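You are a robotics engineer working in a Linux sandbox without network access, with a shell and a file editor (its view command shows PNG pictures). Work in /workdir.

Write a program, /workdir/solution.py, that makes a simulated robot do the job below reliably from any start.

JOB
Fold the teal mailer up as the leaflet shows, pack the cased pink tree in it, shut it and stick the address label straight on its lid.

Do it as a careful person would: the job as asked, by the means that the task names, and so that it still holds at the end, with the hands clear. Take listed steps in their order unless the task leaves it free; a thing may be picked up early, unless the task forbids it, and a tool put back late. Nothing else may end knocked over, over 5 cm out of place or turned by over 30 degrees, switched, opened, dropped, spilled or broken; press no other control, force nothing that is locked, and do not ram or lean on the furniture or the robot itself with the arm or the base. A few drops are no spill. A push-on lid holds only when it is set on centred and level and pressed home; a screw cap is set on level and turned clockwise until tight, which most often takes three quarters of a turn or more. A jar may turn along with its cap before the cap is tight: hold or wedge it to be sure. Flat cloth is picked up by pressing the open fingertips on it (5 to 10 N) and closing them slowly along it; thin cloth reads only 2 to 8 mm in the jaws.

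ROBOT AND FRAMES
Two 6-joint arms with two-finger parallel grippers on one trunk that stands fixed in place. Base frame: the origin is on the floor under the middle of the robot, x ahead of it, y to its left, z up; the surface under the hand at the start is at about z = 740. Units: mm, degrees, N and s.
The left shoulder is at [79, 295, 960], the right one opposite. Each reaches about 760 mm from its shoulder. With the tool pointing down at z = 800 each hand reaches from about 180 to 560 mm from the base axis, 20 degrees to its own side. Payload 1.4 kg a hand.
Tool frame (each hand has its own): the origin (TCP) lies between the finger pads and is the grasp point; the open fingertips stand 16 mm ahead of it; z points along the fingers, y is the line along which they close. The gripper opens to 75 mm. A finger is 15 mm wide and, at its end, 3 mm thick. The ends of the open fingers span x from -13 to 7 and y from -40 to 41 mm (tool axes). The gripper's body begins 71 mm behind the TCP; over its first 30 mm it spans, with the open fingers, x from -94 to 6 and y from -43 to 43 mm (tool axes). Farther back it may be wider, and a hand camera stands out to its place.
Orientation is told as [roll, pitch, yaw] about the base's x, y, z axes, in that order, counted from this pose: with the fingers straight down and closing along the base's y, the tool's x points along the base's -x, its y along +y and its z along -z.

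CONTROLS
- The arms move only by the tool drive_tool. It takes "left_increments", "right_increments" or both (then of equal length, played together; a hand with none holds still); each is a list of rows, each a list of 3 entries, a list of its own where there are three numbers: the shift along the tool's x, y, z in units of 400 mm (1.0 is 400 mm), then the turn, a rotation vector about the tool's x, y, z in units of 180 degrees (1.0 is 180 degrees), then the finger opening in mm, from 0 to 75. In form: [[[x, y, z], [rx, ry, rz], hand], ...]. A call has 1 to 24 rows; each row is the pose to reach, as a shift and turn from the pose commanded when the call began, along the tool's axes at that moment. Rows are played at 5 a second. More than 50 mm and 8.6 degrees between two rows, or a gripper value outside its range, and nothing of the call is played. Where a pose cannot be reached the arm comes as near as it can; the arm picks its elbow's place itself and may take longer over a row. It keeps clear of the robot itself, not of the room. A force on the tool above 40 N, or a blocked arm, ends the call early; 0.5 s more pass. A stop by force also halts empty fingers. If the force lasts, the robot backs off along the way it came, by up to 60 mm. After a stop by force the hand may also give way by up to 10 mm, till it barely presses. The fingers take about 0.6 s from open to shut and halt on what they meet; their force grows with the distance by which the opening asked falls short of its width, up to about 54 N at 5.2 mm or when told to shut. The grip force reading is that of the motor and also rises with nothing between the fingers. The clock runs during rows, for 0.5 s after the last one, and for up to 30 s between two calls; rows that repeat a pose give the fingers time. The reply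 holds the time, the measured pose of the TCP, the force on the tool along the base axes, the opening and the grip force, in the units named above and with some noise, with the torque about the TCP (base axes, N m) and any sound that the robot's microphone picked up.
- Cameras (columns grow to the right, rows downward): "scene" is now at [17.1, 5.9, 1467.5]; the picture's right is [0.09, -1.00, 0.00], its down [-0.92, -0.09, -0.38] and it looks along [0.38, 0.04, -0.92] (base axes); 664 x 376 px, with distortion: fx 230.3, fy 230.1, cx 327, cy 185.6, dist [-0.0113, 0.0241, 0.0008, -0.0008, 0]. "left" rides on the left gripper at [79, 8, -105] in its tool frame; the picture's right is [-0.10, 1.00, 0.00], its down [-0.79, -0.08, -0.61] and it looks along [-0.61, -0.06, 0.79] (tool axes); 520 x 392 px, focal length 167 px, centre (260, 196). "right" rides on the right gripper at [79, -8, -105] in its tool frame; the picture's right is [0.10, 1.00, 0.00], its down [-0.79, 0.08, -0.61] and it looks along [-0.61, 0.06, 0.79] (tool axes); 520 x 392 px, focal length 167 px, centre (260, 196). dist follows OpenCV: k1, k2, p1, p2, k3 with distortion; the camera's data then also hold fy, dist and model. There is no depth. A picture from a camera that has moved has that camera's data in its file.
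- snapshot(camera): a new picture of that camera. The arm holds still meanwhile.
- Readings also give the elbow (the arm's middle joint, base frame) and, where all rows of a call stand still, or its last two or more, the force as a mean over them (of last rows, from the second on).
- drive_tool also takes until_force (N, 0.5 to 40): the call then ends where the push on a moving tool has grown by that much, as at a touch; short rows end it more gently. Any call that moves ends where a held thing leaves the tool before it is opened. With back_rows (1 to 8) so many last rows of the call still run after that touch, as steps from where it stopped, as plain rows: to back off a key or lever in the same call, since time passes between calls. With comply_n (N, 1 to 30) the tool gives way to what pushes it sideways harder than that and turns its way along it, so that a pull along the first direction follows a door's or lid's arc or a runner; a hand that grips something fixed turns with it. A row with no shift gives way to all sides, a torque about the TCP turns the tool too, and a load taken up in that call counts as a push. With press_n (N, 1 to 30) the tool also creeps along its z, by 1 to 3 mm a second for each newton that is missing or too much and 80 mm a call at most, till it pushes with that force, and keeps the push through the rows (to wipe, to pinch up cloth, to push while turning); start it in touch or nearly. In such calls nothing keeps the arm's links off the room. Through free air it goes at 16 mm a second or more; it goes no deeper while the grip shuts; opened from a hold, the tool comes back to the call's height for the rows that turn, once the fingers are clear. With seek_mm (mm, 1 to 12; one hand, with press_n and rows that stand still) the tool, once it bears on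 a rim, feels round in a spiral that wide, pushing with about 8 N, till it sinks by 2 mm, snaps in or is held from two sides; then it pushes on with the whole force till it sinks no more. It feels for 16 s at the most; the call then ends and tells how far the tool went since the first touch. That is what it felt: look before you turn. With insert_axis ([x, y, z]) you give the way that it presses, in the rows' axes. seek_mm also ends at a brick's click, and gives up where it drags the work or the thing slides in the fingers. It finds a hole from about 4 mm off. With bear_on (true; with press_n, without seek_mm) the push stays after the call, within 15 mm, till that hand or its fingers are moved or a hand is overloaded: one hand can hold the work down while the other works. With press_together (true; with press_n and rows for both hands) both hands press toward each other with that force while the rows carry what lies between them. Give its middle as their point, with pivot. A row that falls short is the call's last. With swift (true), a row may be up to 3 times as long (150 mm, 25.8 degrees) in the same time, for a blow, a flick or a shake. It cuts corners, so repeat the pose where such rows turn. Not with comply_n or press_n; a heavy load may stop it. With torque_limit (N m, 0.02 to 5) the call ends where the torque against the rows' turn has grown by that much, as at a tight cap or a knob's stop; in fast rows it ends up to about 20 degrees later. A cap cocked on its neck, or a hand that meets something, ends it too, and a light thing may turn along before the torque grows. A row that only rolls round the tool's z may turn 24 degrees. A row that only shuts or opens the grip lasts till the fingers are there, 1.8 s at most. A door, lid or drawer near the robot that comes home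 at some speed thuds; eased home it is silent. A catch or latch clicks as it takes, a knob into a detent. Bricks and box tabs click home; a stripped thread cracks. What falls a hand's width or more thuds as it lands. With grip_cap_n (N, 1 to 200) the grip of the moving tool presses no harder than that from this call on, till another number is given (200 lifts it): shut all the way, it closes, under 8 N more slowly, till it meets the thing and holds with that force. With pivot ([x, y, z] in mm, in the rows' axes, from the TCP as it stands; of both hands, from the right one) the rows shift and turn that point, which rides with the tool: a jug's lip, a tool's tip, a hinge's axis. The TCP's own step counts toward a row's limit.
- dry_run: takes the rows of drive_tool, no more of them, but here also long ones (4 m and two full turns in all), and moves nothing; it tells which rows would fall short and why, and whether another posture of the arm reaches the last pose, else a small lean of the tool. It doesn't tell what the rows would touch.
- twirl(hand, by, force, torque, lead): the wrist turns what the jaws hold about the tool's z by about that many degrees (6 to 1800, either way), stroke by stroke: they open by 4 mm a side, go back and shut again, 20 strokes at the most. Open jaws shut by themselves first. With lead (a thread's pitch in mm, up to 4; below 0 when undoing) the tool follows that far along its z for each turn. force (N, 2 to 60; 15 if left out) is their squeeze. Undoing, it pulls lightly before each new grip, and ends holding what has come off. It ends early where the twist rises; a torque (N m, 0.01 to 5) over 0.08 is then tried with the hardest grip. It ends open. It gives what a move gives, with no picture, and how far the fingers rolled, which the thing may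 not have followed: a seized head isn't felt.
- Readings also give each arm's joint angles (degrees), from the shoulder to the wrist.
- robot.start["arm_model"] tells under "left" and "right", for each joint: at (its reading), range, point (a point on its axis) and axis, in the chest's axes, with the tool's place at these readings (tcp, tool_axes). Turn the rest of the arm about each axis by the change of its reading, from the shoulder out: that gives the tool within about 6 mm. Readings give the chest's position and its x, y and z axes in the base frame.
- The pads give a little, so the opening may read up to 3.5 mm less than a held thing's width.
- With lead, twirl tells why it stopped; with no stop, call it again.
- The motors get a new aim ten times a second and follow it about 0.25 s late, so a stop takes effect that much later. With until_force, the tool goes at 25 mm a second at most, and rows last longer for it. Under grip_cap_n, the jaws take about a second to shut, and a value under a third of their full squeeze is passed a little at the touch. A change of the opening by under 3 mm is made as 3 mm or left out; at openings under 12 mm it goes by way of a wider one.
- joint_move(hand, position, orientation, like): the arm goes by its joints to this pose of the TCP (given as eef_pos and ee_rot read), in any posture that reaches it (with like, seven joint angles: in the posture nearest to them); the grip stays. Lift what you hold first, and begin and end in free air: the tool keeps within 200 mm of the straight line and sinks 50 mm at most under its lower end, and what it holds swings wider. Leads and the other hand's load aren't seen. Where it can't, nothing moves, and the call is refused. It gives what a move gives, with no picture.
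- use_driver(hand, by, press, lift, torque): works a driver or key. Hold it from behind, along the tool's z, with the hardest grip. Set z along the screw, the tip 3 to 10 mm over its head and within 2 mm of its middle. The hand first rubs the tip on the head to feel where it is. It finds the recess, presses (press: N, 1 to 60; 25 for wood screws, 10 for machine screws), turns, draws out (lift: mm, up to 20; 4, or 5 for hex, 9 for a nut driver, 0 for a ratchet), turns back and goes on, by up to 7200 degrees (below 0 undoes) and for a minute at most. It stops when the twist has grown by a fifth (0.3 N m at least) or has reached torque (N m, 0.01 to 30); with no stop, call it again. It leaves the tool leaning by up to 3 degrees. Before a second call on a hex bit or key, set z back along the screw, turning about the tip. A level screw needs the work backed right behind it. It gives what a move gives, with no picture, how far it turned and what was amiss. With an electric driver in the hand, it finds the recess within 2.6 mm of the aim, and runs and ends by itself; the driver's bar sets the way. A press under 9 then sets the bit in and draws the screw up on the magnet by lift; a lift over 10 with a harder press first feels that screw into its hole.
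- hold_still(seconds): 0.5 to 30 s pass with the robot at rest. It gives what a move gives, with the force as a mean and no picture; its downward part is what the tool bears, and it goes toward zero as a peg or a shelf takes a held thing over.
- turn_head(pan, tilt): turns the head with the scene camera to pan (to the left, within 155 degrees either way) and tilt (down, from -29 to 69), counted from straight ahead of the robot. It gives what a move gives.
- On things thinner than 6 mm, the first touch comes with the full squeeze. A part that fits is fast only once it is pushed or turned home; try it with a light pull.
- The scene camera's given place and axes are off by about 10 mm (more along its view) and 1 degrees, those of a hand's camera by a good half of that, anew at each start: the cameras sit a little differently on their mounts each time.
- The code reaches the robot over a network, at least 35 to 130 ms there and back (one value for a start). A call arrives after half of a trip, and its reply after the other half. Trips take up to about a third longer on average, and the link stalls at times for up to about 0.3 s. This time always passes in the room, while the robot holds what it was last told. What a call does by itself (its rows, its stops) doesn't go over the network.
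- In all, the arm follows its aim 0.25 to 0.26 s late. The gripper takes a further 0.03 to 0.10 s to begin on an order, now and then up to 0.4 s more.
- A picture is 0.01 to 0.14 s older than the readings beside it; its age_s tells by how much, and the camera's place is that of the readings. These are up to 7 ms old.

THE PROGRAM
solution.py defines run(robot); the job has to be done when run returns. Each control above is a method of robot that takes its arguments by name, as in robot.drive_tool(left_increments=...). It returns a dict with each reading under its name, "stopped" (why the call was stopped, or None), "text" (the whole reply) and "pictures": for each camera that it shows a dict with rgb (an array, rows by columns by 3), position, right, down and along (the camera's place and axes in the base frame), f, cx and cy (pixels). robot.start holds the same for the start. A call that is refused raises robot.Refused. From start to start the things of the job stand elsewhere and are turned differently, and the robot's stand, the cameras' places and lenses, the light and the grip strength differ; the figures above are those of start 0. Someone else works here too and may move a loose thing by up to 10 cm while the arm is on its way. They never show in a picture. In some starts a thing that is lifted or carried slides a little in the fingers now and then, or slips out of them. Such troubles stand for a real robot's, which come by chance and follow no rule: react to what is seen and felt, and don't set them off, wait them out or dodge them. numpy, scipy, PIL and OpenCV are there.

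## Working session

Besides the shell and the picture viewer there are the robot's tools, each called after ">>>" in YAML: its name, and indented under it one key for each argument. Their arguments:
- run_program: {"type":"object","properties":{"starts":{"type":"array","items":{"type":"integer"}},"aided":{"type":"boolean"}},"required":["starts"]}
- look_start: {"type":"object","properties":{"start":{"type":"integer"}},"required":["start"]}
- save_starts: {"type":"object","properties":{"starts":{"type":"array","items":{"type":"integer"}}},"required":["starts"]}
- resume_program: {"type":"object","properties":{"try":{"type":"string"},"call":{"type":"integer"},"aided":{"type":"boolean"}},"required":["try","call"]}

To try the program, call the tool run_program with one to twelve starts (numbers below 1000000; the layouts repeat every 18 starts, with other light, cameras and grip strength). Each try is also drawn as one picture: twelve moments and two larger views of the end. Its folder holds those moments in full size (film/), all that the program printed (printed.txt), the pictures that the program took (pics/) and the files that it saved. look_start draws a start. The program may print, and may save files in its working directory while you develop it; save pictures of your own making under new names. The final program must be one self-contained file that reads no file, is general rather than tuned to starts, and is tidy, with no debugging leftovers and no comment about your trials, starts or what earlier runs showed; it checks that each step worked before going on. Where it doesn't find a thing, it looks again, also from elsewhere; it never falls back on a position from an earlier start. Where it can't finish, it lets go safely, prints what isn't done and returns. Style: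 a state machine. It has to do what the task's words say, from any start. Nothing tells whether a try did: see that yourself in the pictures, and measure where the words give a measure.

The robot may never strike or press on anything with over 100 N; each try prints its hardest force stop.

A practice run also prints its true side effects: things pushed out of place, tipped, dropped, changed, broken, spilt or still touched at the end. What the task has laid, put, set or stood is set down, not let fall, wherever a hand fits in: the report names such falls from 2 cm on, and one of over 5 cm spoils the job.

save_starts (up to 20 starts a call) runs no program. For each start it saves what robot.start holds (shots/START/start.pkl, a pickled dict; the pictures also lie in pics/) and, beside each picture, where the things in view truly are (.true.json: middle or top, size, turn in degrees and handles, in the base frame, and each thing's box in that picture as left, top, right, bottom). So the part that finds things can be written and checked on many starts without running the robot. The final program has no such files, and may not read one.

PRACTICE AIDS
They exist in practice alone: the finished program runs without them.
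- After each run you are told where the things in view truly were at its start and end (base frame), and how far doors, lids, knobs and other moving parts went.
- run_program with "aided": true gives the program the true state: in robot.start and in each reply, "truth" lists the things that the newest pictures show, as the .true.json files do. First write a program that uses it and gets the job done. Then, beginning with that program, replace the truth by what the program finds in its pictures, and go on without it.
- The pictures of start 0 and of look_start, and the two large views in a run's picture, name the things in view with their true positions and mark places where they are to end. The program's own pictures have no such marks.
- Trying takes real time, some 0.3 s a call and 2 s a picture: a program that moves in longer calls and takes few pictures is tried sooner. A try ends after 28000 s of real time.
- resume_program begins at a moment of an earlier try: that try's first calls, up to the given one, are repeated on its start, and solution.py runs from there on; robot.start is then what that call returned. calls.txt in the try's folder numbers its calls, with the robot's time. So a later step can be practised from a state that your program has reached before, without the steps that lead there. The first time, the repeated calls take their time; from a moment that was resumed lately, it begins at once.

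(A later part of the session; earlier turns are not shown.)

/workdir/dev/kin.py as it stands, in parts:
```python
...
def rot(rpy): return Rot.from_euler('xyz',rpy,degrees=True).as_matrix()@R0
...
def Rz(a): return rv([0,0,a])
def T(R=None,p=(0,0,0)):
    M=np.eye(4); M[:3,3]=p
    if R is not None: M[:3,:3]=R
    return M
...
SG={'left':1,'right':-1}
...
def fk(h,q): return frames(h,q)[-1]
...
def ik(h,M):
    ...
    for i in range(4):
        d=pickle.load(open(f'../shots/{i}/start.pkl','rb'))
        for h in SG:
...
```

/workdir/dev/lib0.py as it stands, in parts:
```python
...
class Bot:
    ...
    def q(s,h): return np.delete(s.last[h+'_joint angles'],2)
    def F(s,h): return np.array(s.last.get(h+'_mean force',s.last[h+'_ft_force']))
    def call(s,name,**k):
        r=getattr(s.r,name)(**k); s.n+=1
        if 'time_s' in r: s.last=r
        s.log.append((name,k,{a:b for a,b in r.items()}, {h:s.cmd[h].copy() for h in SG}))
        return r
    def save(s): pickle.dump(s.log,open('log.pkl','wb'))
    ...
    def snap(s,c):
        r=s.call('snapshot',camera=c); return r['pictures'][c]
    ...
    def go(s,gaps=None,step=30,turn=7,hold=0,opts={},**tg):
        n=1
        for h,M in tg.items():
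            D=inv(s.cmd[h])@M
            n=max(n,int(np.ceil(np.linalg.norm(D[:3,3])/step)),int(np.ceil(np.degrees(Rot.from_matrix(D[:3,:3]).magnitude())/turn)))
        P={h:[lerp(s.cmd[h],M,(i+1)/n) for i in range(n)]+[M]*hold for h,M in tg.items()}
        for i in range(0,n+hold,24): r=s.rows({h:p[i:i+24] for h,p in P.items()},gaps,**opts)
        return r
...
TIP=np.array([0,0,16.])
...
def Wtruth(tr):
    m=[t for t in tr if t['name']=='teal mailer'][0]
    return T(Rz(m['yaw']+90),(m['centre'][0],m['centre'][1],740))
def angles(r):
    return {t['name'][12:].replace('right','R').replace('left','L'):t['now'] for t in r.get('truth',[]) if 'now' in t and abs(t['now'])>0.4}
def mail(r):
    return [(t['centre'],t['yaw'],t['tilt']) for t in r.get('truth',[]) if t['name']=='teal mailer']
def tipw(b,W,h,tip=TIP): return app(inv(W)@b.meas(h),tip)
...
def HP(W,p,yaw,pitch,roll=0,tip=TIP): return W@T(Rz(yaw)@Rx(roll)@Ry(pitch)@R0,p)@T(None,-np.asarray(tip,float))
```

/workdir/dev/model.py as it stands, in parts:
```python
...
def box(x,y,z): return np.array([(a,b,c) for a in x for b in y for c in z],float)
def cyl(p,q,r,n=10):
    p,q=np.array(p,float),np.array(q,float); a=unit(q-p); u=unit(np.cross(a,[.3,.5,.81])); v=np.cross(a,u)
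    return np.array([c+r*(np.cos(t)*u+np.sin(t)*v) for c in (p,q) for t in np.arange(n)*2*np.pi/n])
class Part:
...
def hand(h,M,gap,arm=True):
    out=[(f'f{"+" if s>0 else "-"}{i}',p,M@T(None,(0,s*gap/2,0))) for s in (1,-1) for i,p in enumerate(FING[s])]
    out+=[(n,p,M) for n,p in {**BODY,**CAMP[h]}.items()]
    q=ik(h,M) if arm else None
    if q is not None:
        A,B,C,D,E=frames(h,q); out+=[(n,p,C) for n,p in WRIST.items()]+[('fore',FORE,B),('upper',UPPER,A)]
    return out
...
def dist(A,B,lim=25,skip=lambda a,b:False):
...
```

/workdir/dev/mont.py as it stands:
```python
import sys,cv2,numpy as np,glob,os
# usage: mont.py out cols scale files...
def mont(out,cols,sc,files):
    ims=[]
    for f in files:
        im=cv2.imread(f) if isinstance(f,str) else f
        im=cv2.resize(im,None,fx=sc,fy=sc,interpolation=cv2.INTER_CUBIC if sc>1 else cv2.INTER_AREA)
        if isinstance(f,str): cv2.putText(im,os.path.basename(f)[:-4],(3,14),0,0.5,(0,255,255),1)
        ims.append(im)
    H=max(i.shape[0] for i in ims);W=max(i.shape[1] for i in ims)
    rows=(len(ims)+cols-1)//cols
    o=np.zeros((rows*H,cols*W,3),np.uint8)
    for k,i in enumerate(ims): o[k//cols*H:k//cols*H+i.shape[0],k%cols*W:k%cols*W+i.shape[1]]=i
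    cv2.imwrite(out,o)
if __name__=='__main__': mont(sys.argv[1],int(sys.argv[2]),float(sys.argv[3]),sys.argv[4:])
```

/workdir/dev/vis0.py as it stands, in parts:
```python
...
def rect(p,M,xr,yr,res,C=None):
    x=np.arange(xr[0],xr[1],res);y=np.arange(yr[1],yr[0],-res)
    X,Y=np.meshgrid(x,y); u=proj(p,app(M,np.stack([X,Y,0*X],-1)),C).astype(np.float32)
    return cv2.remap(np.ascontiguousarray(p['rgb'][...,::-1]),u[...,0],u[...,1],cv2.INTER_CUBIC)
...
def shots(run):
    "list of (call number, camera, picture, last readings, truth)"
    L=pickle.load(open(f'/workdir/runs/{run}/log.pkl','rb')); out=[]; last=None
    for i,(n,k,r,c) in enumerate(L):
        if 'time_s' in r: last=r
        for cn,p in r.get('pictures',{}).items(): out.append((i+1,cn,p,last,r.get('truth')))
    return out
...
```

View /workdir/start0/pics/000_scene.png

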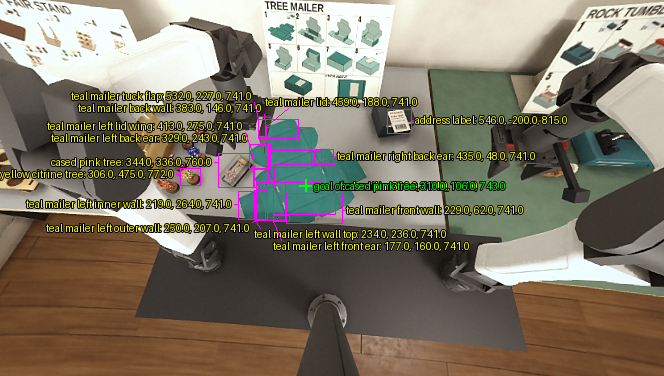

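```bash
cd /workdir; ls w pics shots/0 shots/0/pics runs/017_start6 runs/017_start6/*/ | head -120; cat shots/0/pics/000_scene.true.json | head -150
```

```text
pics:

runs/017_start6:
calls.txt
film
film.png
log.pkl
pics
printed.txt
solution.py

runs/017_start6/film/:
00_0s.png
01_6s.png
02_12s.png
03_18s.png
04_25s.png
05_30s.png
06_30s.png
07_36s.png
08_42s.png
09_49s.png
10_63s.png
11_63s.png

runs/017_start6/pics/:
000_left.json
000_left.png
000_right.json
000_right.png
000_scene.json
000_scene.png
003_left.json
003_left.png
023_right.json
023_right.png
036_left.json
036_left.png

shots/0:
pics
start.pkl

shots/0/pics:
000_left.json
000_left.png
000_left.true.json
000_right.json
000_right.png
000_right.true.json
000_scene.json
000_scene.png
000_scene.true.json

w:
a.png
b.png
scenes0.png
scenes1.png
scenes2.png
z0.png
{"time_s": 0.0, "things": [{"name": "teal mailer", "centre": [306.0, 104.0, 741.0], "size": [176.0, 118.0, 3.0], "yaw": -61.0, "tilt": 0, "foot_top_z": [740.0, 743.0], "box": [273, 164, 335, 214]}, {"name": "cased pink tree", "centre": [344.0, 336.0, 760.0], "size": [100.0, 52.0, 41.0], "yaw": 153.0, "tilt": 0, "foot_top_z": [740.0, 781.0], "box": [218, 153, 253, 187]}, {"name": "teal mailer inside", "top": [310.0, 106.0, 743.0], "size": [132.0, 91.0], "yaw": -61.0}, {"name": "address label", "centre": [546.0, -200.0, 815.0], "size": [56.0, 86.0, 0.0], "yaw": -76.0, "tilt": 0, "foot_top_z": [814.0, 816.0], "box": [387, 109, 411, 133]}, {"name": "teal mailer left back ear", "centre": [329.0, 243.0, 741.0], "handles": [[315.0, 260.0, 741.0]], "moves": "turns", "axis": [0.88, 0.48, 0.0], "pivot": [343.0, 221.0, 741.0], "now": 0.0, "shut_open": [90.0, 0.0], "box": [254, 169, 274, 187]}, {"name": "teal mailer left outer wall", "centre": [250.0, 207.0, 741.0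], "moves": "turns", "axis": [0.88, 0.48, 0.0], "pivot": [264.0, 182.0, 741.0], "now": -0.0, "shut_open": [90.0, 0.0], "box": [256, 182, 285, 220]}, {"name": "teal mailer left wall top", "centre": [234.0, 236.0, 741.0], "moves": "turns", "axis": [0.88, 0.48, 0.0], "pivot": [236.0, 233.0, 741.0], "now": 0.0, "shut_open": [90.0, 0.0], "box": [254, 190, 267, 219]}, {"name": "teal mailer left lid wing", "centre": [413.0, 275.0, 741.0], "handles": [[415.0, 298.0, 741.0]], "moves": "turns", "axis": [0.88, 0.48, 0.0], "pivot": [421.0, 255.0, 741.0], "now": 0.0, "shut_open": [90.0, 0.0], "box": [249, 144, 270, 168]}, {"name": "teal mailer back wall", "centre": [383.0, 146.0, 741.0], "moves": "turns", "axis": [0.48, -0.88, 0.0], "pivot": [358.0, 132.0, 741.0], "now": -0.0, "shut_open": [90.0, 0.0], "box": [268, 150, 321, 182]}, {"name": "teal mailer left inner wall", "centre": [219.0, 264.0, 741.0], "handles": [[209.0, 282.0, 741.0]], "moves": "turns", "axis": [0.88, 0.48, 0.0], "pivot": [233.0, 238.0, 741.0], "now": 0.0, "shut_open": [90.0, 0.0], "box": [238, 191, 265, 219]}, {"name": "teal mailer lid", "centre": [459.0, 188.0, 741.0], "moves": "turns", "axis": [0.48, -0.88, 0.0], "pivot": [409.0, 160.0, 741.0], "now": -0.0, "shut_open": [90.0, 0.0], "box": [265, 127, 311, 167]}, {"name": "teal mailer left front ear", "centre": [177.0, 160.0, 741.0], "handles": [[170.0, 180.0, 741.0]], "moves": "turns", "axis": [0.88, 0.48, 0.0], "pivot": [187.0, 136.0, 741.0], "now": -0.0, "shut_open": [90.0, 0.0], "box": [273, 215, 289, 221]}, {"name": "teal mailer front wall", "centre": [229.0, 62.0, 741.0], "moves": "turns", "axis": [-0.48, 0.88, 0.0], "pivot": [254.0, 76.0, 741.0], "now": 0.0, "shut_open": [90.0, 0.0], "box": [286, 193, 342, 223]}, {"name": "teal mailer tuck flap", "centre":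 [532.0, 227.0, 741.0], "handles": [[547.0, 236.0, 741.0]], "moves": "turns", "axis": [0.48, -0.88, 0.0], "pivot": [509.0, 215.0, 741.0], "now": -0.0, "shut_open": [90.0, 0.0], "box": [258, 119, 298, 138]}, {"name": "teal mailer right back ear", "centre": [435.0, 48.0, 741.0], "handles": [[442.0, 28.0, 741.0]], "moves": "turns", "axis": [-0.88, -0.48, 0.0], "pivot": [425.0, 72.0, 741.0], "now": 0.0, "shut_open": [90.0, 0.0], "box": [314, 149, 333, 163]}, {"name": "yellow citrine tree", "centre": [306.0, 475.0, 772.0], "size": [42.0, 42.0, 63.0], "yaw": -90.0, "tilt": 0, "foot_top_z": [740.0, 803.0], "box": [180, 168, 200, 185]}]}
```

```bash
cd /workdir; for r in runs/*; do echo $r $(ls $r/pics/*.png | xargs -n1 basename | tr '\n' ' '); done; python3 -c "
import cv2
for n in ['a','b','z0']:
    print(n,cv2.imread(f'w/{n}.png').shape)"
```

```text
runs/002_start14 000_left.png 000_right.png 000_scene.png
runs/003_start8 000_left.png 000_right.png 000_scene.png 005_left.png
runs/004_start8 000_left.png 000_right.png 000_scene.png 002_scene.png 005_left.png 009_left.png 012_left.png 016_left.png 019_right.png 023_right.png 026_right.png 030_left.png 033_right.png 034_left.png 035_scene.png
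runs/005_start8 000_left.png 000_right.png 000_scene.png 007_left.png 008_right.png 010_left.png 011_right.png 013_left.png 014_right.png 017_left.png 018_right.png 020_left.png 021_right.png 027_right.png 030_right.png 034_right.png 037_right.png 041_right.png 044_right.png
runs/006_start8 000_left.png 000_right.png 000_scene.png 007_right.png 010_right.png 014_right.png 017_right.png 021_right.png 024_right.png 025_scene.png
runs/007_start8 000_left.png 000_right.png 000_scene.png 004_left.png 005_right.png 015_left.png 016_right.png
runs/008_start8 000_left.png 000_right.png 000_scene.png 004_right.png 019_left.png 020_right.png 027_right.png
runs/009_start8 000_left.png 000_right.png 000_scene.png 004_right.png 018_left.png 030_left.png 042_left.png
runs/010_start8 000_left.png 000_right.png 000_scene.png 004_right.png 017_left.png 018_scene.png 021_left.png 022_scene.png 025_left.png
runs/011_start8 000_left.png 000_right.png 000_scene.png 004_right.png 020_left.png 021_scene.png 024_left.png 025_scene.png 030_left.png
runs/012_start8 000_left.png 000_right.png 000_scene.png 004_right.png 019_left.png 020_scene.png 022_left.png
runs/013_start8 000_left.png 000_right.png 000_scene.png 003_left.png 023_left.png 026_left.png
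runs/014_start8 000_left.png 000_right.png 000_scene.png 003_left.png 023_left.png 026_left.png
runs/015_start8 000_left.png 000_right.png 000_scene.png 003_left.png 022_right.png 034_left.png
runs/016_start6 000_left.png 000_right.png 000_scene.png 003_left.png 022_right.png 034_left.png
runs/017_start6 000_left.png 000_right.png 000_scene.png 003_left.png 023_right.png 036_left.png
a (400, 1600, 3)
b (1040, 2040, 3)
z0 (1350, 1200, 3)
```

```bash
cd /workdir; python3 dev/mont.py w/a.png 3 1.25 runs/004_start8/pics/005_left.png runs/004_start8/pics/009_left.png runs/004_start8/pics/012_left.png runs/004_start8/pics/016_left.png runs/004_start8/pics/019_right.png runs/004_start8/pics/023_right.png
```

```text
(no output)
```

View /workdir/w/a.png

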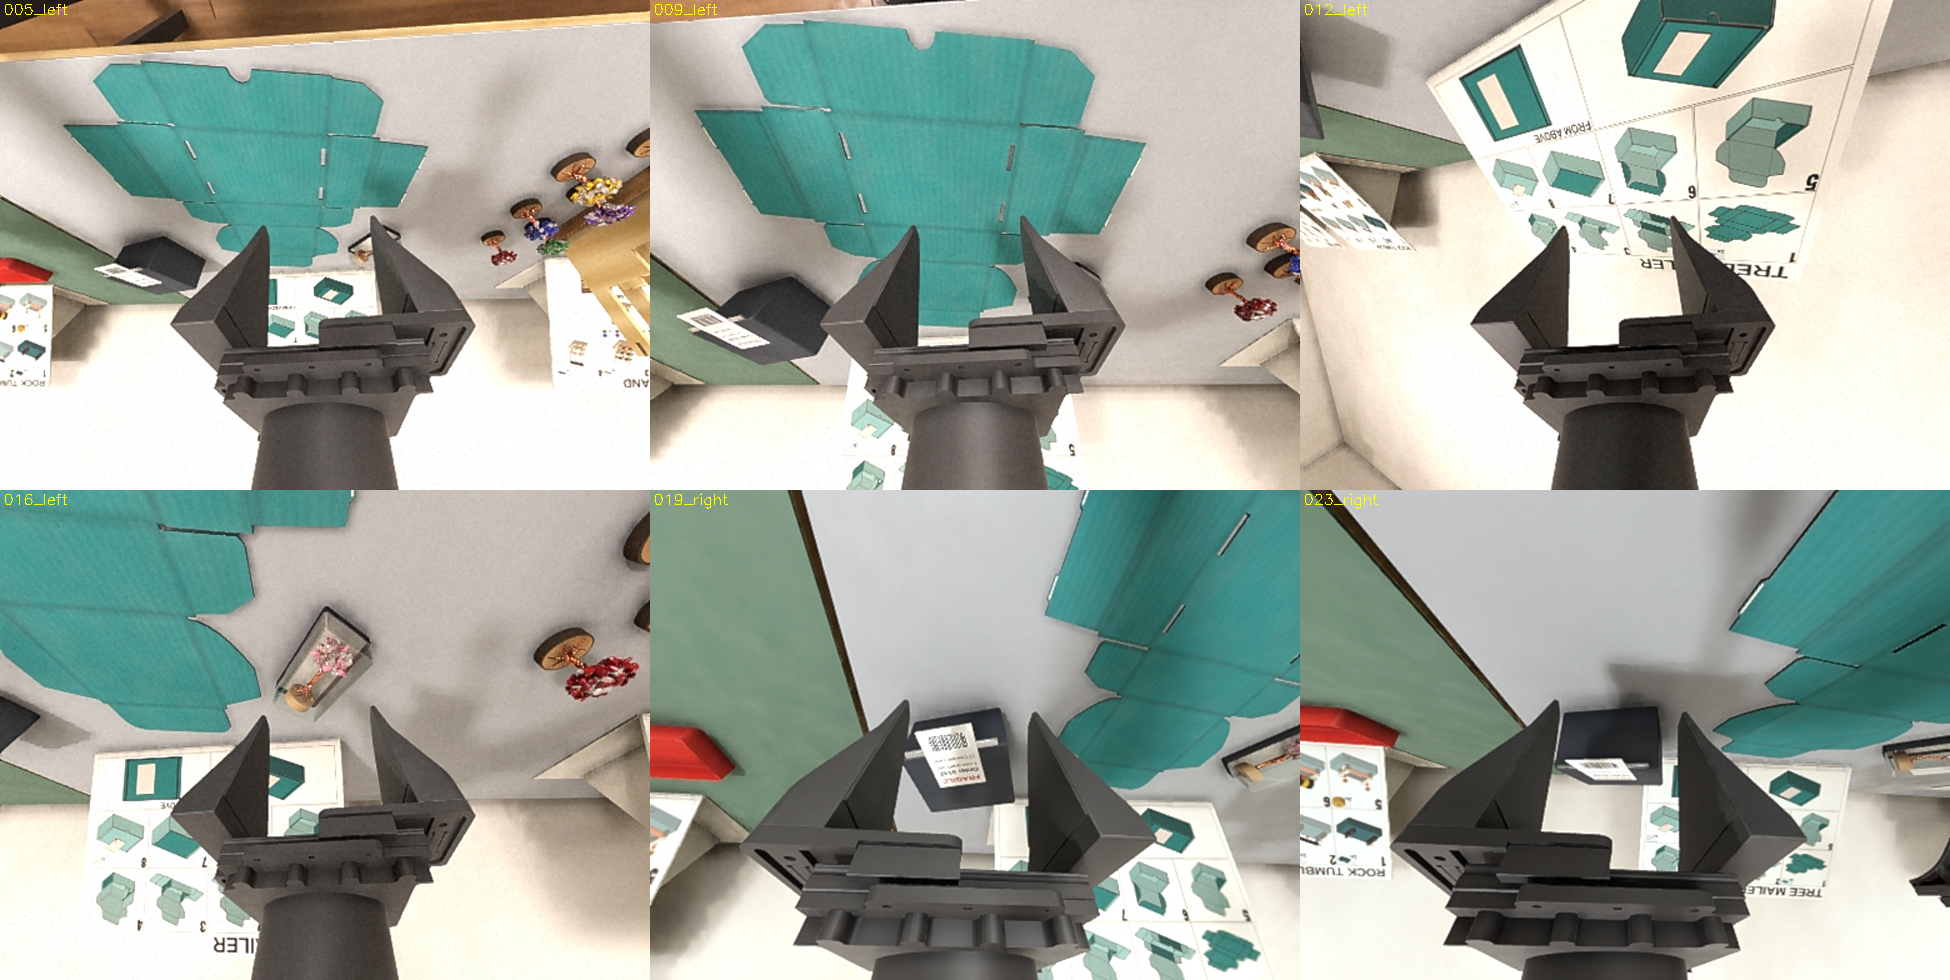

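```bash
cd /workdir; for r in 009_start8 012_start8 014_start8 017_start6; do echo == $r; cut -c1-230 runs/$r/printed.txt | tail -22; done
```

```text
== 009_start8
12 (-208, 2, [0, 7, 2]) tip [  -2.  -203.6    4.6] F [ 1.7 -4.1 -1.7] {'R inner wall': 1.0, 'R wall top': 1.1, 'R outer wall': 1.0} [([401.0, 14.0, 741.0], -96.0, 0)]
13 (-208, 6, [0, 7, 2]) tip [  -2.  -203.1    9.2] F [ 0.7 -4.7 -1.2] {'R inner wall': 1.6, 'R wall top': 1.9, 'R outer wall': 2.6} [([401.0, 14.0, 741.0], -96.0, 0)]
14 (-207, 12, [0, 5, 2]) tip [   1.6 -190.7   18. ] F [-0.2 -0.9 -0.9] {'R inner wall': 1.2, 'R wall top': 1.1} [([401.0, 14.0, 741.0], -96.0, 0)]
16 off tip [  -0.2 -229.3   19.8] F [ 2.6  0.9 -1.6] {'R inner wall': 1.2, 'R wall top': 1.1} [([401.0, 14.0, 741.0], -96.0, 0)]
pad25
18 (-214, 0, [0, 0, -2]) tip [  -0.8 -216.    -0.1] F [-1.4 -1.2  2.9] {'R inner wall': 1.2, 'R wall top': 1.1} [([401.0, 14.0, 741.0], -96.0, 0)]
19 (-208, 0, [0, 3, -1.5]) tip [  -1.  -205.1    0.7] F [-1.5 -3.   1.6] {'R inner wall': 1.2, 'R wall top': 1.1} [([401.0, 14.0, 741.0], -96.0, 0)]
20 (-208, 0, [0, 6, -1]) tip [  -1.1 -204.4    0.5] F [-0.8 -4.9  0.8] {'R inner wall': 1.1, 'R wall top': 1.1} [([401.0, 14.0, 741.0], -96.0, 0)]
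21 (-208, 0, [0, 7, 1]) tip [  -0.9 -204.     1.8] F [-1.2 -4.9 -0.9] {'R inner wall': 1.1, 'R wall top': 1.1} [([401.0, 14.0, 741.0], -96.0, 0)]
22 (-208, 2, [0, 7, 2]) tip [  -0.8 -204.1    3.6] F [-0.4 -4.4 -1.7] {'R inner wall': 1.1, 'R wall top': 1.1, 'R outer wall': 1.4} [([401.0, 14.0, 741.0], -96.0, 0)]
23 (-208, 6, [0, 7, 2]) tip [  -0.5 -203.8    8.7] F [-0.3 -4.5 -2.1] {'R inner wall': 1.4, 'R wall top': 1.7, 'R outer wall': 3.3} [([401.0, 14.0, 741.0], -96.0, 0)]
24 (-207, 12, [0, 5, 2]) tip [  -0.5 -203.9   14.4] F [ 1.3 -1.9 -1.9] {'R inner wall': 2.4, 'R wall top': 2.8, 'R outer wall': 5.0} [([401.0, 14.0, 741.0], -96.0, 0)]
26 off tip [   1.3 -230.    18.6] F [ 3.2  0.6 -1.2] {'R inner wall': 1.1, 'R wall top': 0.9} [([401.0, 14.0, 741.0], -96.0, 0)]
pad55
28 (-214, 0, [0, 0, -2]) tip [  -0.3 -216.8    0.5] F [-1.4 -0.9  4.5] {'R inner wall': 1.1, 'R wall top': 0.9} [([401.0, 14.0, 741.0], -96.0, 0)]
29 (-208, 0, [0, 3, -1.5]) tip [  -0.5 -207.     0.6] F [ 2.  -4.   1.7] {'R inner wall': 0.9, 'R wall top': 0.8} [([401.0, 14.0, 741.0], -96.0, 0)]
30 (-208, 0, [0, 6, -1]) tip [  -0.6 -206.5    1.3] F [ 0.8 -6.   1.1] {'R inner wall': 0.9, 'R wall top': 0.8} [([401.0, 14.0, 741.0], -96.0, 0)]
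31 (-208, 0, [0, 7, 1]) tip [  -0.6 -206.1    1.6] F [ 1.6 -6.9 -1.2] {'R inner wall': 0.9, 'R wall top': 0.8} [([401.0, 14.0, 741.0], -96.0, 0)]
32 (-208, 2, [0, 7, 2]) tip [  -3.2 -192.6   11. ] F [ 0.7 -1.2 -1.9] {} [([401.0, 14.0, 741.0], -96.0, 0)]
33 (-208, 6, [0, 7, 2]) tip [  -1.9 -191.2   15.3] F [ 0.9 -0.2 -1.4] {} [([401.0, 14.0, 741.0], -96.0, 0)]
34 (-207, 12, [0, 5, 2]) tip [  -3.1 -192.8   19.9] F [-0.3  0.4 -1.1] {} [([401.0, 14.0, 741.0], -96.0, 0)]
36 off tip [  -3.7 -228.3   17.9] F [-1.4  0.9 -0.4] {} [([401.0, 14.0, 741.0], -96.0, 0)]
== 012_start8
7 [-126    0] [-128.2  -55.5   -0.7] F [-0.2  0.9  2. ] [] [401.0, 14.0, 741.0]
8 [-117    0] [-124.3  -56.8   -0.1] F [-6.2 -1.9  2.1] [] [401.0, 14.0, 741.0]
9 [-116    0] [-123.   -57.1    0. ] F [-9.1 -1.8 -0.5] [] [401.0, 14.0, 741.0]
10 [-115.8    5. ] [-122.7  -57.3    1.2] F [-6.2  3.  -4.8] [] [401.0, 14.0, 741.0]
11 [-114.1   14.8] [-87.7 -55.1  14.8] F [ 0.7  0.8 -1.6] [] [401.0, 14.0, 741.0]
12 [-108.4   28.5] [-82.9 -54.1  29.4] F [-0.8 -0.7 -0.7] [] [401.0, 14.0, 741.0]
13 [-99.3  40.3] [-78.4 -58.1  35.6] F [-0.7 -1.7 -0.9] [] [401.0, 14.0, 741.0]
14 [-87.5  49.4] [-72.8 -58.3  42.9] F [-0.7 -1.   0. ] [] [401.0, 14.0, 741.0]
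15 [-73.8  55.1] [-68.1 -61.5  43. ] F [-1.2 -1.3  0. ] [] [401.0, 14.0, 741.0]
18 [-77.1  67.6] [-76.4 -56.2  65.8] F [ 1.3  1.7 -1.2] [] [401.0, 14.0, 741.0]
== 014_start8
6 drag [29.2 21.   2.6] F [-3.5  0.5  6. ] [] ([422.0, 11.0, 741.0], -97.0)
11 [-124    0] [-126.5  -28.7    2.2] F [-1.7 -2.6  7.3] [] ([422.0, 11.0, 741.0], -97.0)
12 [-117    0] [-114.6  -27.6    2.6] F [-3.4 -2.5  1.8] [] ([422.0, 11.0, 741.0], -97.0)
13 [-116    0] [-112.5  -28.     2.6] F [-6.3 -0.2 -0. ] [] ([423.0, 11.0, 741.0], -97.0)
14 [-115.8    5. ] [-111.2  -28.4    6. ] F [-3.3  1.2 -2.2] [('front wall', 2.7)] ([423.0, 10.0, 741.0], -97.0)
15 [-114.1   14.8] [-80.3 -24.   27.1] F [ 0.1 -0.  -0.8] [('front wall', 0.9)] ([424.0, 10.0, 741.0], -96.0)
16 [-108.4   28.5] [-77.7 -28.5  32.6] F [ 0.4  0.7 -1.9] [('front wall', 0.9)] ([424.0, 10.0, 741.0], -96.0)
17 [-99.3  40.3] [-76.9 -34.9  35. ] F [ 0.1  0.5 -1.7] [('front wall', 0.9)] ([424.0, 10.0, 741.0], -96.0)
18 [-87.5  49.4] [-73.6 -38.3  39.5] F [-2.5 -2.3  0.5] [('front wall', 0.9)] ([424.0, 10.0, 741.0], -96.0)
20 [-99.   69.3] [-98.5 -25.8  67.3] F [ 1.5  2.1 -1.7] [('front wall', 0.9)] ([424.0, 10.0, 741.0], -97.0)
== 017_start6
6 drag [-37.3  -6.2   4.4] F [ 4.1 -0.9  5.6] [] [422.0, -77.0]
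11  [-135.4  -55.6  -10.8] F [ 0.2 -0.1  1.3] [] [420.0, -76.0]
12 edge0 [-115.9  -54.6   -8.1] F [-9.7 -2.4  5.6] [] [420.0, -76.0]
13 edge8 [-112.   -56.9   -3.1] F [-5.6 -0.5 -2.2] [('front wall', 4.2)] [422.0, -76.0]
14 edge16 [-109.5  -58.7    3.7] F [-4.1  0.3 -4.2] [('front wall', 10.4)] [423.0, -77.0]
15 edge24 [-106.4  -61.1    8.9] F [-3.4 -0.4 -6. ] [('front wall', 14.7)] [424.0, -78.0]
16 edge32 [-104.4  -61.7   15.3] F [-3.9  0.6 -4. ] [('front wall', 21.4)] [424.0, -78.0]
17 edge42 [-101.3  -64.4   22.4] F [-2.7  0.9 -5.9] [('front wall', 25.4)] [425.0, -79.0]
18 edge55 [-101.6  -68.2   23.6] F [-3.7  0.6 -3.6] [('front wall', 21.6)] [426.0, -79.0]
20 off [-124.3  -55.1   20.3] F [ 0.2 -0.5  0.6] [('front wall', 8.9)] [426.0, -79.0]
21 edge55 [-76.8 -56.2  43.2] F [-1.3  0.1 -0.4] [('front wall', 8.9)] [426.0, -79.0]
22 edge70 [-65.8 -55.   49.3] F [-1.6 -0.3 -0.1] [('front wall', 8.9)] [426.0, -79.0]
23 back90 [-48.6 -52.8  56.7] F [-1.3 -0.4 -0.5] [('front wall', 8.9)] [426.0, -79.0]
24 off [-114.6  -54.4   34.5] F [ 1.5  0.9 -1. ] [('front wall', 8.9)] [426.0, -79.0]
25 back90 [-49.6 -53.8  54.9] F [-2.2 -0.6  0.9] [('front wall', 8.9)] [426.0, -79.0]
26 back105 [-40.2 -54.4  51.8] F [-1.8 -0.8  0.6] [('front wall', 8.9)] [426.0, -79.0]
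27 back120 [-31.7 -56.5  44.5] F [-2.3 -0.7  1. ] [('front wall', 8.9)] [426.0, -79.0]
29 off [-105.7  -55.3   43.8] F [ 0.7 -0.7 -0.4] [('front wall', 8.9)] [426.0, -79.0]
30 wait [-106.4  -50.1   47.2] F [ 0.2 -0.5 -0.1] [('front wall', 8.9)] [426.0, -79.0]
```

```bash
cd /workdir/dev; cat > top.py <<'E'
from vis0 import *
import json
ims=[]
for i in range(18):
    d=pickle.load(open(f'../shots/{i}/start.pkl','rb')); p=d['pictures']['scene']
    M=T(Rz(-90),(0,0,740))
    xr=(-560,560); yr=(40,860); res=2.8
    im=rect(p,M,xr,yr,res)
    for y in range(100,860,100):
        c=int((yr[1]-y)/res); im[c,::5]=(0,0,255); cv2.putText(im,str(y),(2,c-2),0,.35,(0,255,255),1)
    for x in range(-500,560,100):
        c=int((x-xr[0])/res); im[::5,c]=(0,0,255)
    cv2.putText(im,str(i),(180,20),0,.7,(255,0,0),2)
    ims.append(im)
ims+=[ims[0]*0]*2
cv2.imwrite('../w/a.png',np.vstack([np.hstack(ims[i:i+5]) for i in range(0,20,5)]))
E
python3 top.py
```

```text
(no output)
```

View /workdir/w/a.png

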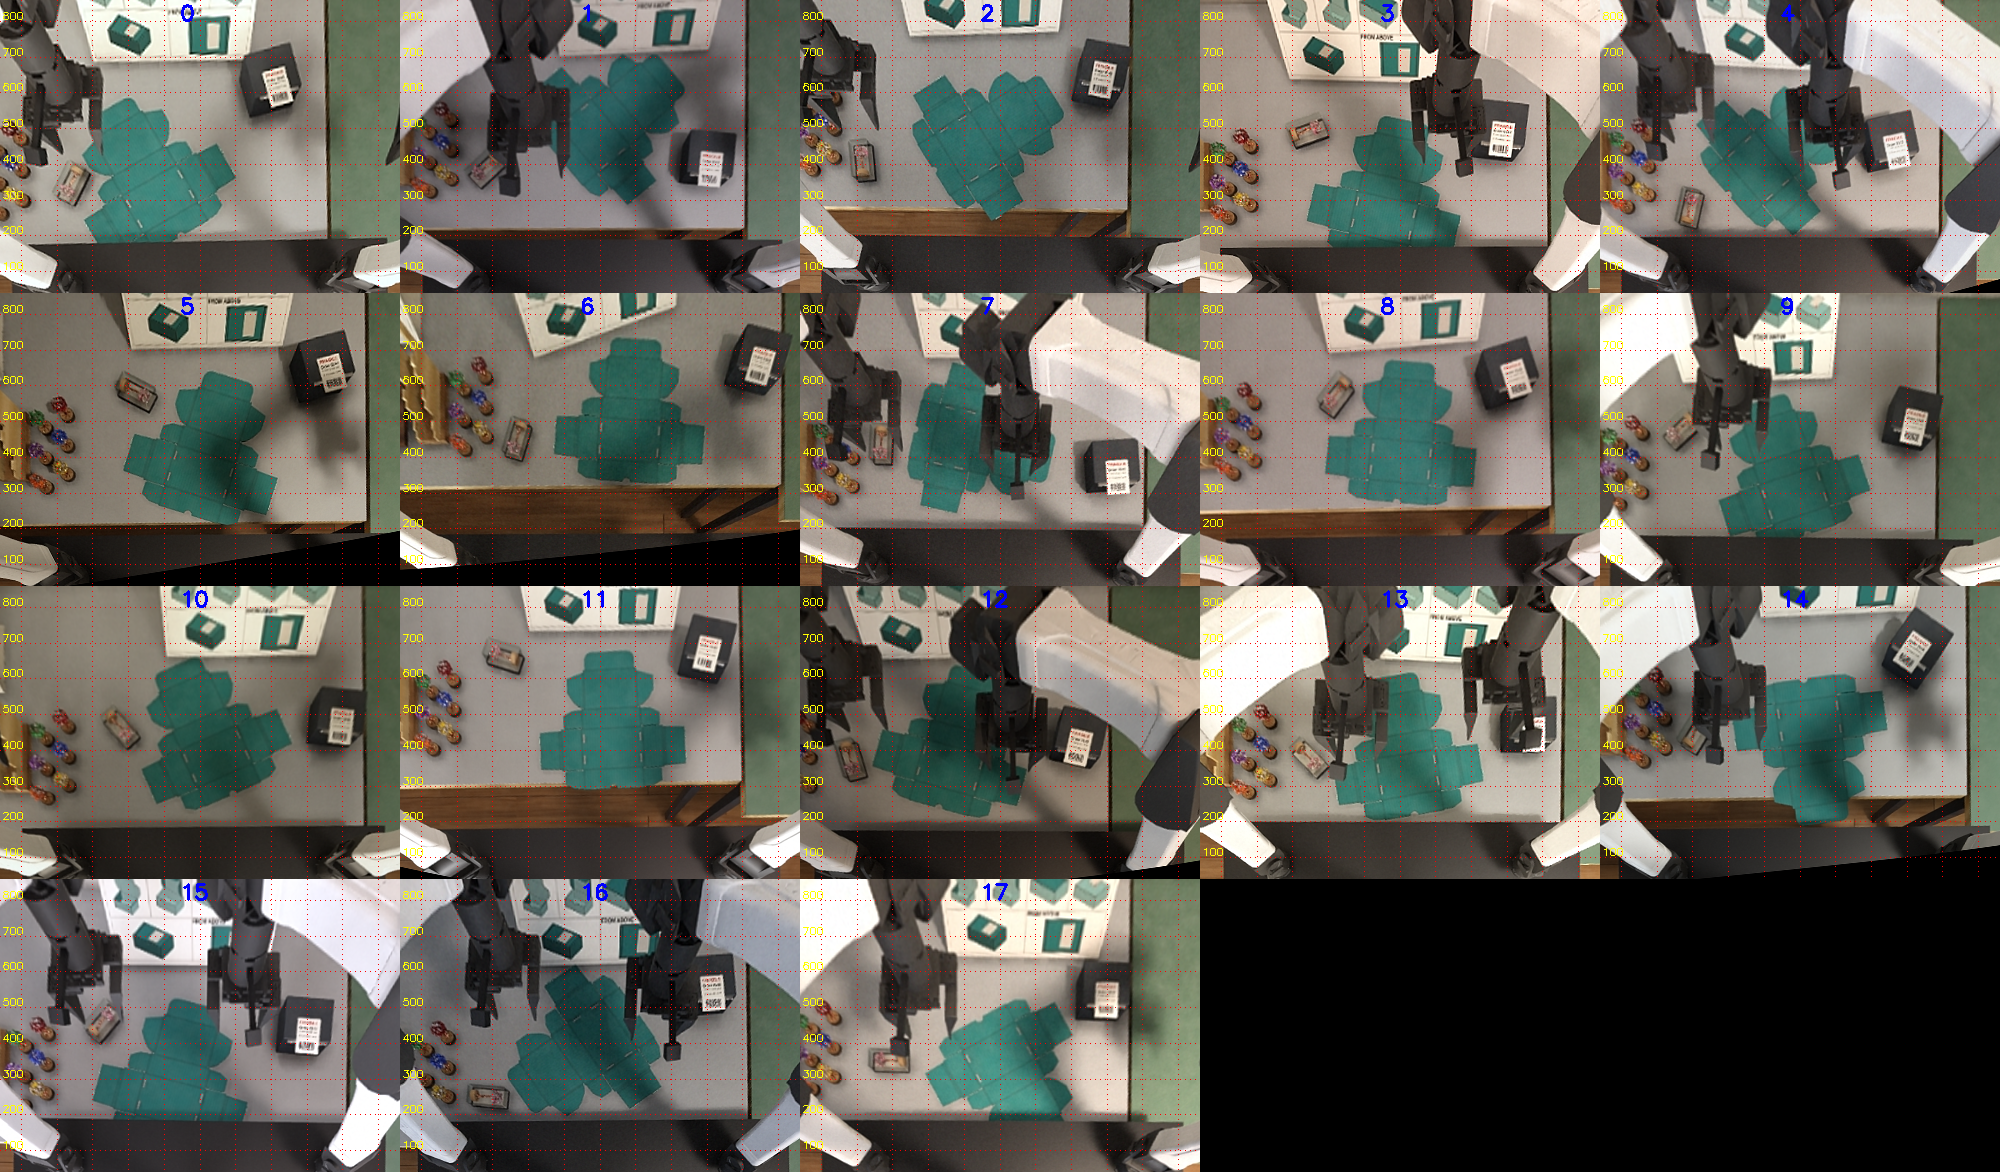

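```bash
cd /workdir; cat >> dev/lib0.py <<'E'
def resync(b,run,call):
    "restore the commanded poses after a resume"
    L=pickle.load(open(f'/workdir/runs/{run}/log.pkl','rb'))[:call]
    b.log=L; b.n=call
    for name,k,r,c in L:
        if 'time_s' in r: b.last=r
    name,k,r,c=L[-1]; b.cmd={h:c[h].copy() for h in SG}
    for name,k,r,c in L:
        for h in SG:
            if h+'_increments' in k: b.gap[h]=k[h+'_increments'][-1][2]
    name,k,r,c=L[-1]
    for h in SG:
        if h+'_increments' in k:
            x=k[h+'_increments'][-1]; b.cmd[h]=c[h]@T(Rot.from_rotvec(np.array(x[1])*np.pi).as_matrix(),np.array(x[0])*400)
        if name=='joint_move' and k['hand']==h: b.cmd[h]=T(rot(k['orientation']),k['position'])
def servo(b,h,M,n=1,gain=1.,lim=np.array([4,5,4,8,8,8.]),**k):
    "go to M, carrying over the lag of the joints"
    for i in range(n):
        dq=np.clip((ik(h,b.cmd[h])-b.q(h))*gain,-lim,lim)
        r=b.go(**{h:fk(h,ik(h,M)+dq)},**{'hold':1,**k})
    return r
E
cat > solution.py <<'E'
import sys; sys.path.insert(0,'/workdir/dev')
from lib0 import *
from model import *
def run(robot):
    b=Bot(robot); resync(b,'017_start6',20); W=Wtruth(b.log[-1][2]['truth']); Wr=W[:3,:3]
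    def st(tag,h='right',tip=TIP):
        r=b.log[-1][2]; print(b.n,tag,tipw(b,W,h,tip),'F',Wr.T@b.F(h),list(angles(r).items()),mail(r)[0][0][:2],mail(r)[0][1:])
    tip=[6,0,16]
    Rr=lambda x,z,ro,y=-45:HP(W,[x,y,z],85,-35,-ro,tip)
    def mv(x,z,ro=35,tag='',n=1,y=-45):
        servo(b,'right',Rr(x,z,ro,y),n,step=8,turn=4); st(tag,tip=tip)
    def back(th,r=42,ro=35,n=1):
        c,s=np.cos(np.radians(th)),np.sin(np.radians(th))
        mv(-59-r*c-4*s,r*s-4*c,ro,f'back{th}',n)
    mv(-138,20); mv(-135,-10); mv(-102,-8)
    for th in (10,20,30,40,50): back(th)
    back(50); back(35); back(20); back(60); back(70);back(80,ro=25); back(90,ro=20); back(90,ro=20)
    back(60,ro=20); back(45,ro=20);back(100,ro=20); back(110,ro=25); back(120,ro=30); back(130,ro=35); back(130,ro=35)
    b.snap('left'); b.snap('right')
    back(100,ro=20); back(80,ro=15); back(60,ro=15)
    b.call('hold_still',seconds=20); st('wait')
    b.save()
E
```

```text
(no output)
```

>>> resume_program:
  try: "017_start6"
  call: 20
  aided: true

```text
start 6: the program crashed; ended at 36 s after 2 calls; force stops 0; side effects: post box is still touched; picture: runs/018_start6/film.png
truly, at the start (base frame, mm): teal mailer middle [447.0, -77.0, 741.0], turned -94.0 degrees; cased pink tree middle [443.0, 235.0, 760.0], turned 163.0 degrees; teal mailer inside top [451.0, -77.0, 743.0], turned -94.0 degrees; address label middle [593.0, -402.0, 815.0], turned -106.0 degrees; orange carnelian tree middle [421.0, 385.0, 772.0], turned -90.0 degrees; purple amethyst tree middle [501.0, 385.0, 772.0], turned -90.0 degrees; stepped side middle [533.0, 499.0, 850.0], turned -90.0 degrees; stepped side middle [533.0, 451.0, 850.0], turned -90.0 degrees; yellow citrine tree middle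 [456.0, 325.0, 772.0], turned -90.0 degrees; slotted block middle [534.0, 475.0, 750.0], turned -90.0 degrees; blue sodalite tree middle [536.0, 325.0, 772.0], turned -90.0 degrees; green aventurine tree middle [586.0, 385.0, 772.0], turned -90.0 degrees; walnut stand base middle [533.0, 650.0, 749.0], turned -90.0 degrees; red garnet tree middle [621.0, 325.0, 772.0], turned -90.0 degrees; teal mailer right inner wall middle [434.0, -258.0, 741.0], turned to 0.0 degrees (shut 90.0, open 0.0); teal mailer right front ear middle [352.0, -181.0, 741.0], turned to -0.0 degrees (shut 90.0, open 0.0)
truly, at the end (base frame, mm): teal mailer middle [426.0, -79.0, 741.0], turned -91.0 degrees; cased pink tree middle [443.0, 235.0, 760.0], turned 163.0 degrees; teal mailer inside top [430.0, -79.0, 743.0], turned -91.0 degrees; address label middle [593.0, -402.0, 815.0], turned -106.0 degrees; teal mailer back wall middle [514.0, -81.0, 742.0], turned to 0.0 degrees (shut 90.0, open 0.0); teal mailer right front ear middle [338.0, -189.0, 746.0], turned to 0.0 degrees (shut 90.0, open 0.0); teal mailer front wall middle [339.0, -78.0, 746.0], turned to 8.9 degrees (shut 90.0, open 0.0); teal mailer left outer wall middle [428.0, 38.0, 742.0], turned to 0.0 degrees (shut 90.0, open 0.0); teal mailer left back ear middle [515.0, 31.0, 742.0], turned to 0.0 degrees (shut 90.0, open 0.0); teal mailer left wall top middle [429.0, 71.0, 742.0], turned to -0.0 degrees (shut 90.0, open 0.0); teal mailer left front ear middle [342.0, 33.0, 746.0], turned to 0.0 degrees (shut 90.0, open 0.0); teal mailer lid middle [601.0, -82.0, 742.0], turned to -0.0 degrees (shut 90.0, open 0.0); teal mailer right outer wall middle [424.0, -197.0, 742.0], turned to 0.1 degrees (shut 90.0, open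 0.0); teal mailer right back ear middle [511.0, -192.0, 742.0], turned to 0.1 degrees (shut 90.0, open 0.0); teal mailer left inner wall middle [429.0, 103.0, 742.0], turned to -0.0 degrees (shut 90.0, open 0.0); teal mailer left lid wing middle [604.0, 16.0, 742.0], turned to 0.0 degrees (shut 90.0, open 0.0)
truly, parts that move: teal mailer right inner wall turns from 90 (shut) to 0 (open) degrees: 0 at the start, 0 to 0 on the way, -0 at the end; teal mailer right front ear turns from 90 (shut) to 0 (open) degrees: -0 at the start, -0 to -0 on the way, 0 at the end; teal mailer front wall turns from 90 (shut) to 0 (open) degrees: 0 at the start, 0 to 25.4 on the way, 8.9 at the end; teal mailer back wall turns from 90 (shut) to 0 (open) degrees: -0 at the start, -0 to -0 on the way, 0 at the end; teal mailer right outer wall turns from 90 (shut) to 0 (open) degrees: -0 at the start, -0 to 0.1 on the way, 0.1 at the end; teal mailer left outer wall turns from 90 (shut) to 0 (open) degrees: -0 at the start, -0 to 0.1 on the way, 0 at the end; teal mailer right back ear turns from 90 (shut) to 0 (open) degrees: 0 at the start, 0 to 0.1 on the way, 0.1 at the end; teal mailer left front ear turns from 90 (shut) to 0 (open) degrees: -0 at the start, -0 to -0 on the way, 0 at the end
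21  [-138.2  -45.3   19.4] F [ 0.4 -0.1  0. ] [('front wall', 8.9)] [426.0, -79.0] (-91.0, 0)
   !! right hand out of reach, approached as far as the arm can: row 4 (row 4: the arm would meet the robot's body; short by 5.0 mm and 0.0 degrees)
Traceback (most recent call last):
  File "solution.py", line 15, in run
    mv(-138,20); mv(-135,-10); mv(-102,-8)
                 ~~^^^^^^^^^^
  File "solution.py", line 11, in mv
    servo(b,'right',Rr(x,z,ro,y),n,step=8,turn=4); st(tag,tip=tip)
    ~~~~~^^^^^^^^^^^^^^^^^^^^^^^^^^^^^^^^^^^^^^^^
  File "/workdir/dev/lib0.py", line 87, in servo
    r=b.go(**{h:fk(h,ik(h,M)+dq)},**{'hold':1,**k})
  File "/workdir/dev/lib0.py", line 44, in go
    for i in range(0,n+hold,24): r=s.rows({h:p[i:i+24] for h,p in P.items()},gaps,**opts)
                                   ~~~~~~^^^^^^^^^^^^^^^^^^^^^^^^^^^^^^^^^^^^^^^^^^^^^^^^
  File "/workdir/dev/lib0.py", line 36, in rows
    if 'out of reach' in l: s.save(); raise RuntimeError('short')
                                      ^^^^^^^^^^^^^^^^^^^^^^^^^^^
RuntimeError: short
```

```bash
cd /workdir; cat >> dev/model.py <<'E'
PLATE=[('plate',Part(box((-80,150),(-410,410),(870,890)),12),np.eye(4))]+[('j1',Part(cyl((60,y,890),(60,y,1000),45),12),np.eye(4)) for y in (300,-300)]
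def selfd(h,M,g=0): 
    d=dist([p for p in hand(h,M,g) if p[0]!='upper'],PLATE,80); return d[0] if d else (80,)
E
cd dev; python3 -c "
from lib0 import *
from model import *
W=T(Rz(-1),(426,-79,740)); tip=[6,0,16]
for ro,pi,ya in ((35,-35,85),(25,-35,85),(20,-35,85),(35,-15,85),(35,0,85),(35,-45,85)):
  for x,z in ((-138,20),(-135,-5),(-135,-10)):
    M=HP(W,[x,-45,z],ya,pi,-ro,tip); print(ro,pi,x,z,selfd('right',M),ik('right',M))
"
```

```text
35 -35 -138 20 (3.0, 'motor', 'plate') [ 46.6  20.3 171.9 -60.   91.4 -49.4]
35 -35 -135 -5 (-8.4, 'j5', 'plate') [ 45.9  34.3 170.5 -72.7  90.9 -49.9]
35 -35 -135 -10 (-11.9, 'j5', 'plate') [ 45.9  37.  170.2 -75.   90.9 -49.9]
25 -35 -138 20 (23.7, 'j5', 'plate') [ 40.2  11.2 166.3 -38.8  81.5 -48.6]
25 -35 -135 -5 (6.1, 'j5', 'plate') [ 39.6  22.9 166.  -50.1  81.1 -49.1]
25 -35 -135 -10 (4.3, 'j5', 'plate') [ 39.6  25.2 165.9 -52.4  81.1 -49.1]
20 -35 -138 20 (31.0, 'j5', 'plate') [ 37.2   9.4 162.9 -30.1  76.9 -48.7]
20 -35 -135 -5 (18.6, 'j5', 'plate') [ 36.7  19.8 162.8 -40.4  76.6 -49.1]
20 -35 -135 -10 (17.3, 'j5', 'plate') [ 36.7  21.9 162.8 -42.4  76.6 -49.1]
35 -15 -138 20 (7.2, 'motor', 'plate') [ 57.9  16.5 155.9 -23.4 112.6 -37.2]
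35 -15 -135 -5 (-2.7, 'motor', 'plate') [ 57.3  25.1 155.7 -32.1 112.2 -37.8]
35 -15 -135 -10 (-5.1, 'motor', 'plate') [ 57.3  26.9 155.7 -33.8 112.2 -37.8]
35 0 -138 20 (10.7, 'motor', 'plate') [ 61.7  24.3 140.1   0.8 122.1 -26.5]
35 0 -135 -5 (1.1, 'motor', 'plate') [ 61.2  30.5 140.1  -5.7 121.9 -27.2]
35 0 -135 -10 (0.6, 'motor', 'plate') [ 61.2  31.7 140.   -6.9 121.9 -27.2]
35 -45 -138 20 (-2.3, 'j5', 'plate') [ 37.6  32.7 176.2 -82.4  76.5 -54.5]
35 -45 -135 -5 (-19.2, 'j5', 'plate') [ 36.9  47.7 173.5 -94.5  76.  -54.9]
35 -45 -135 -10 (-22.7, 'j5', 'plate') [ 36.9  50.4 172.9 -96.6  76.  -54.9]
```

```bash
cd /workdir; sed -i 's/ro=35,tag/ro=25,tag/; s/r=42,ro=35/r=42,ro=25/; s/mv(-135,-10); mv(-102,-8)/mv(-130,-8); mv(-104,-8)/; s/back(60); back(70)/back(60,ro=30); back(70,ro=30)/' solution.py
```

```text
(no output)
```

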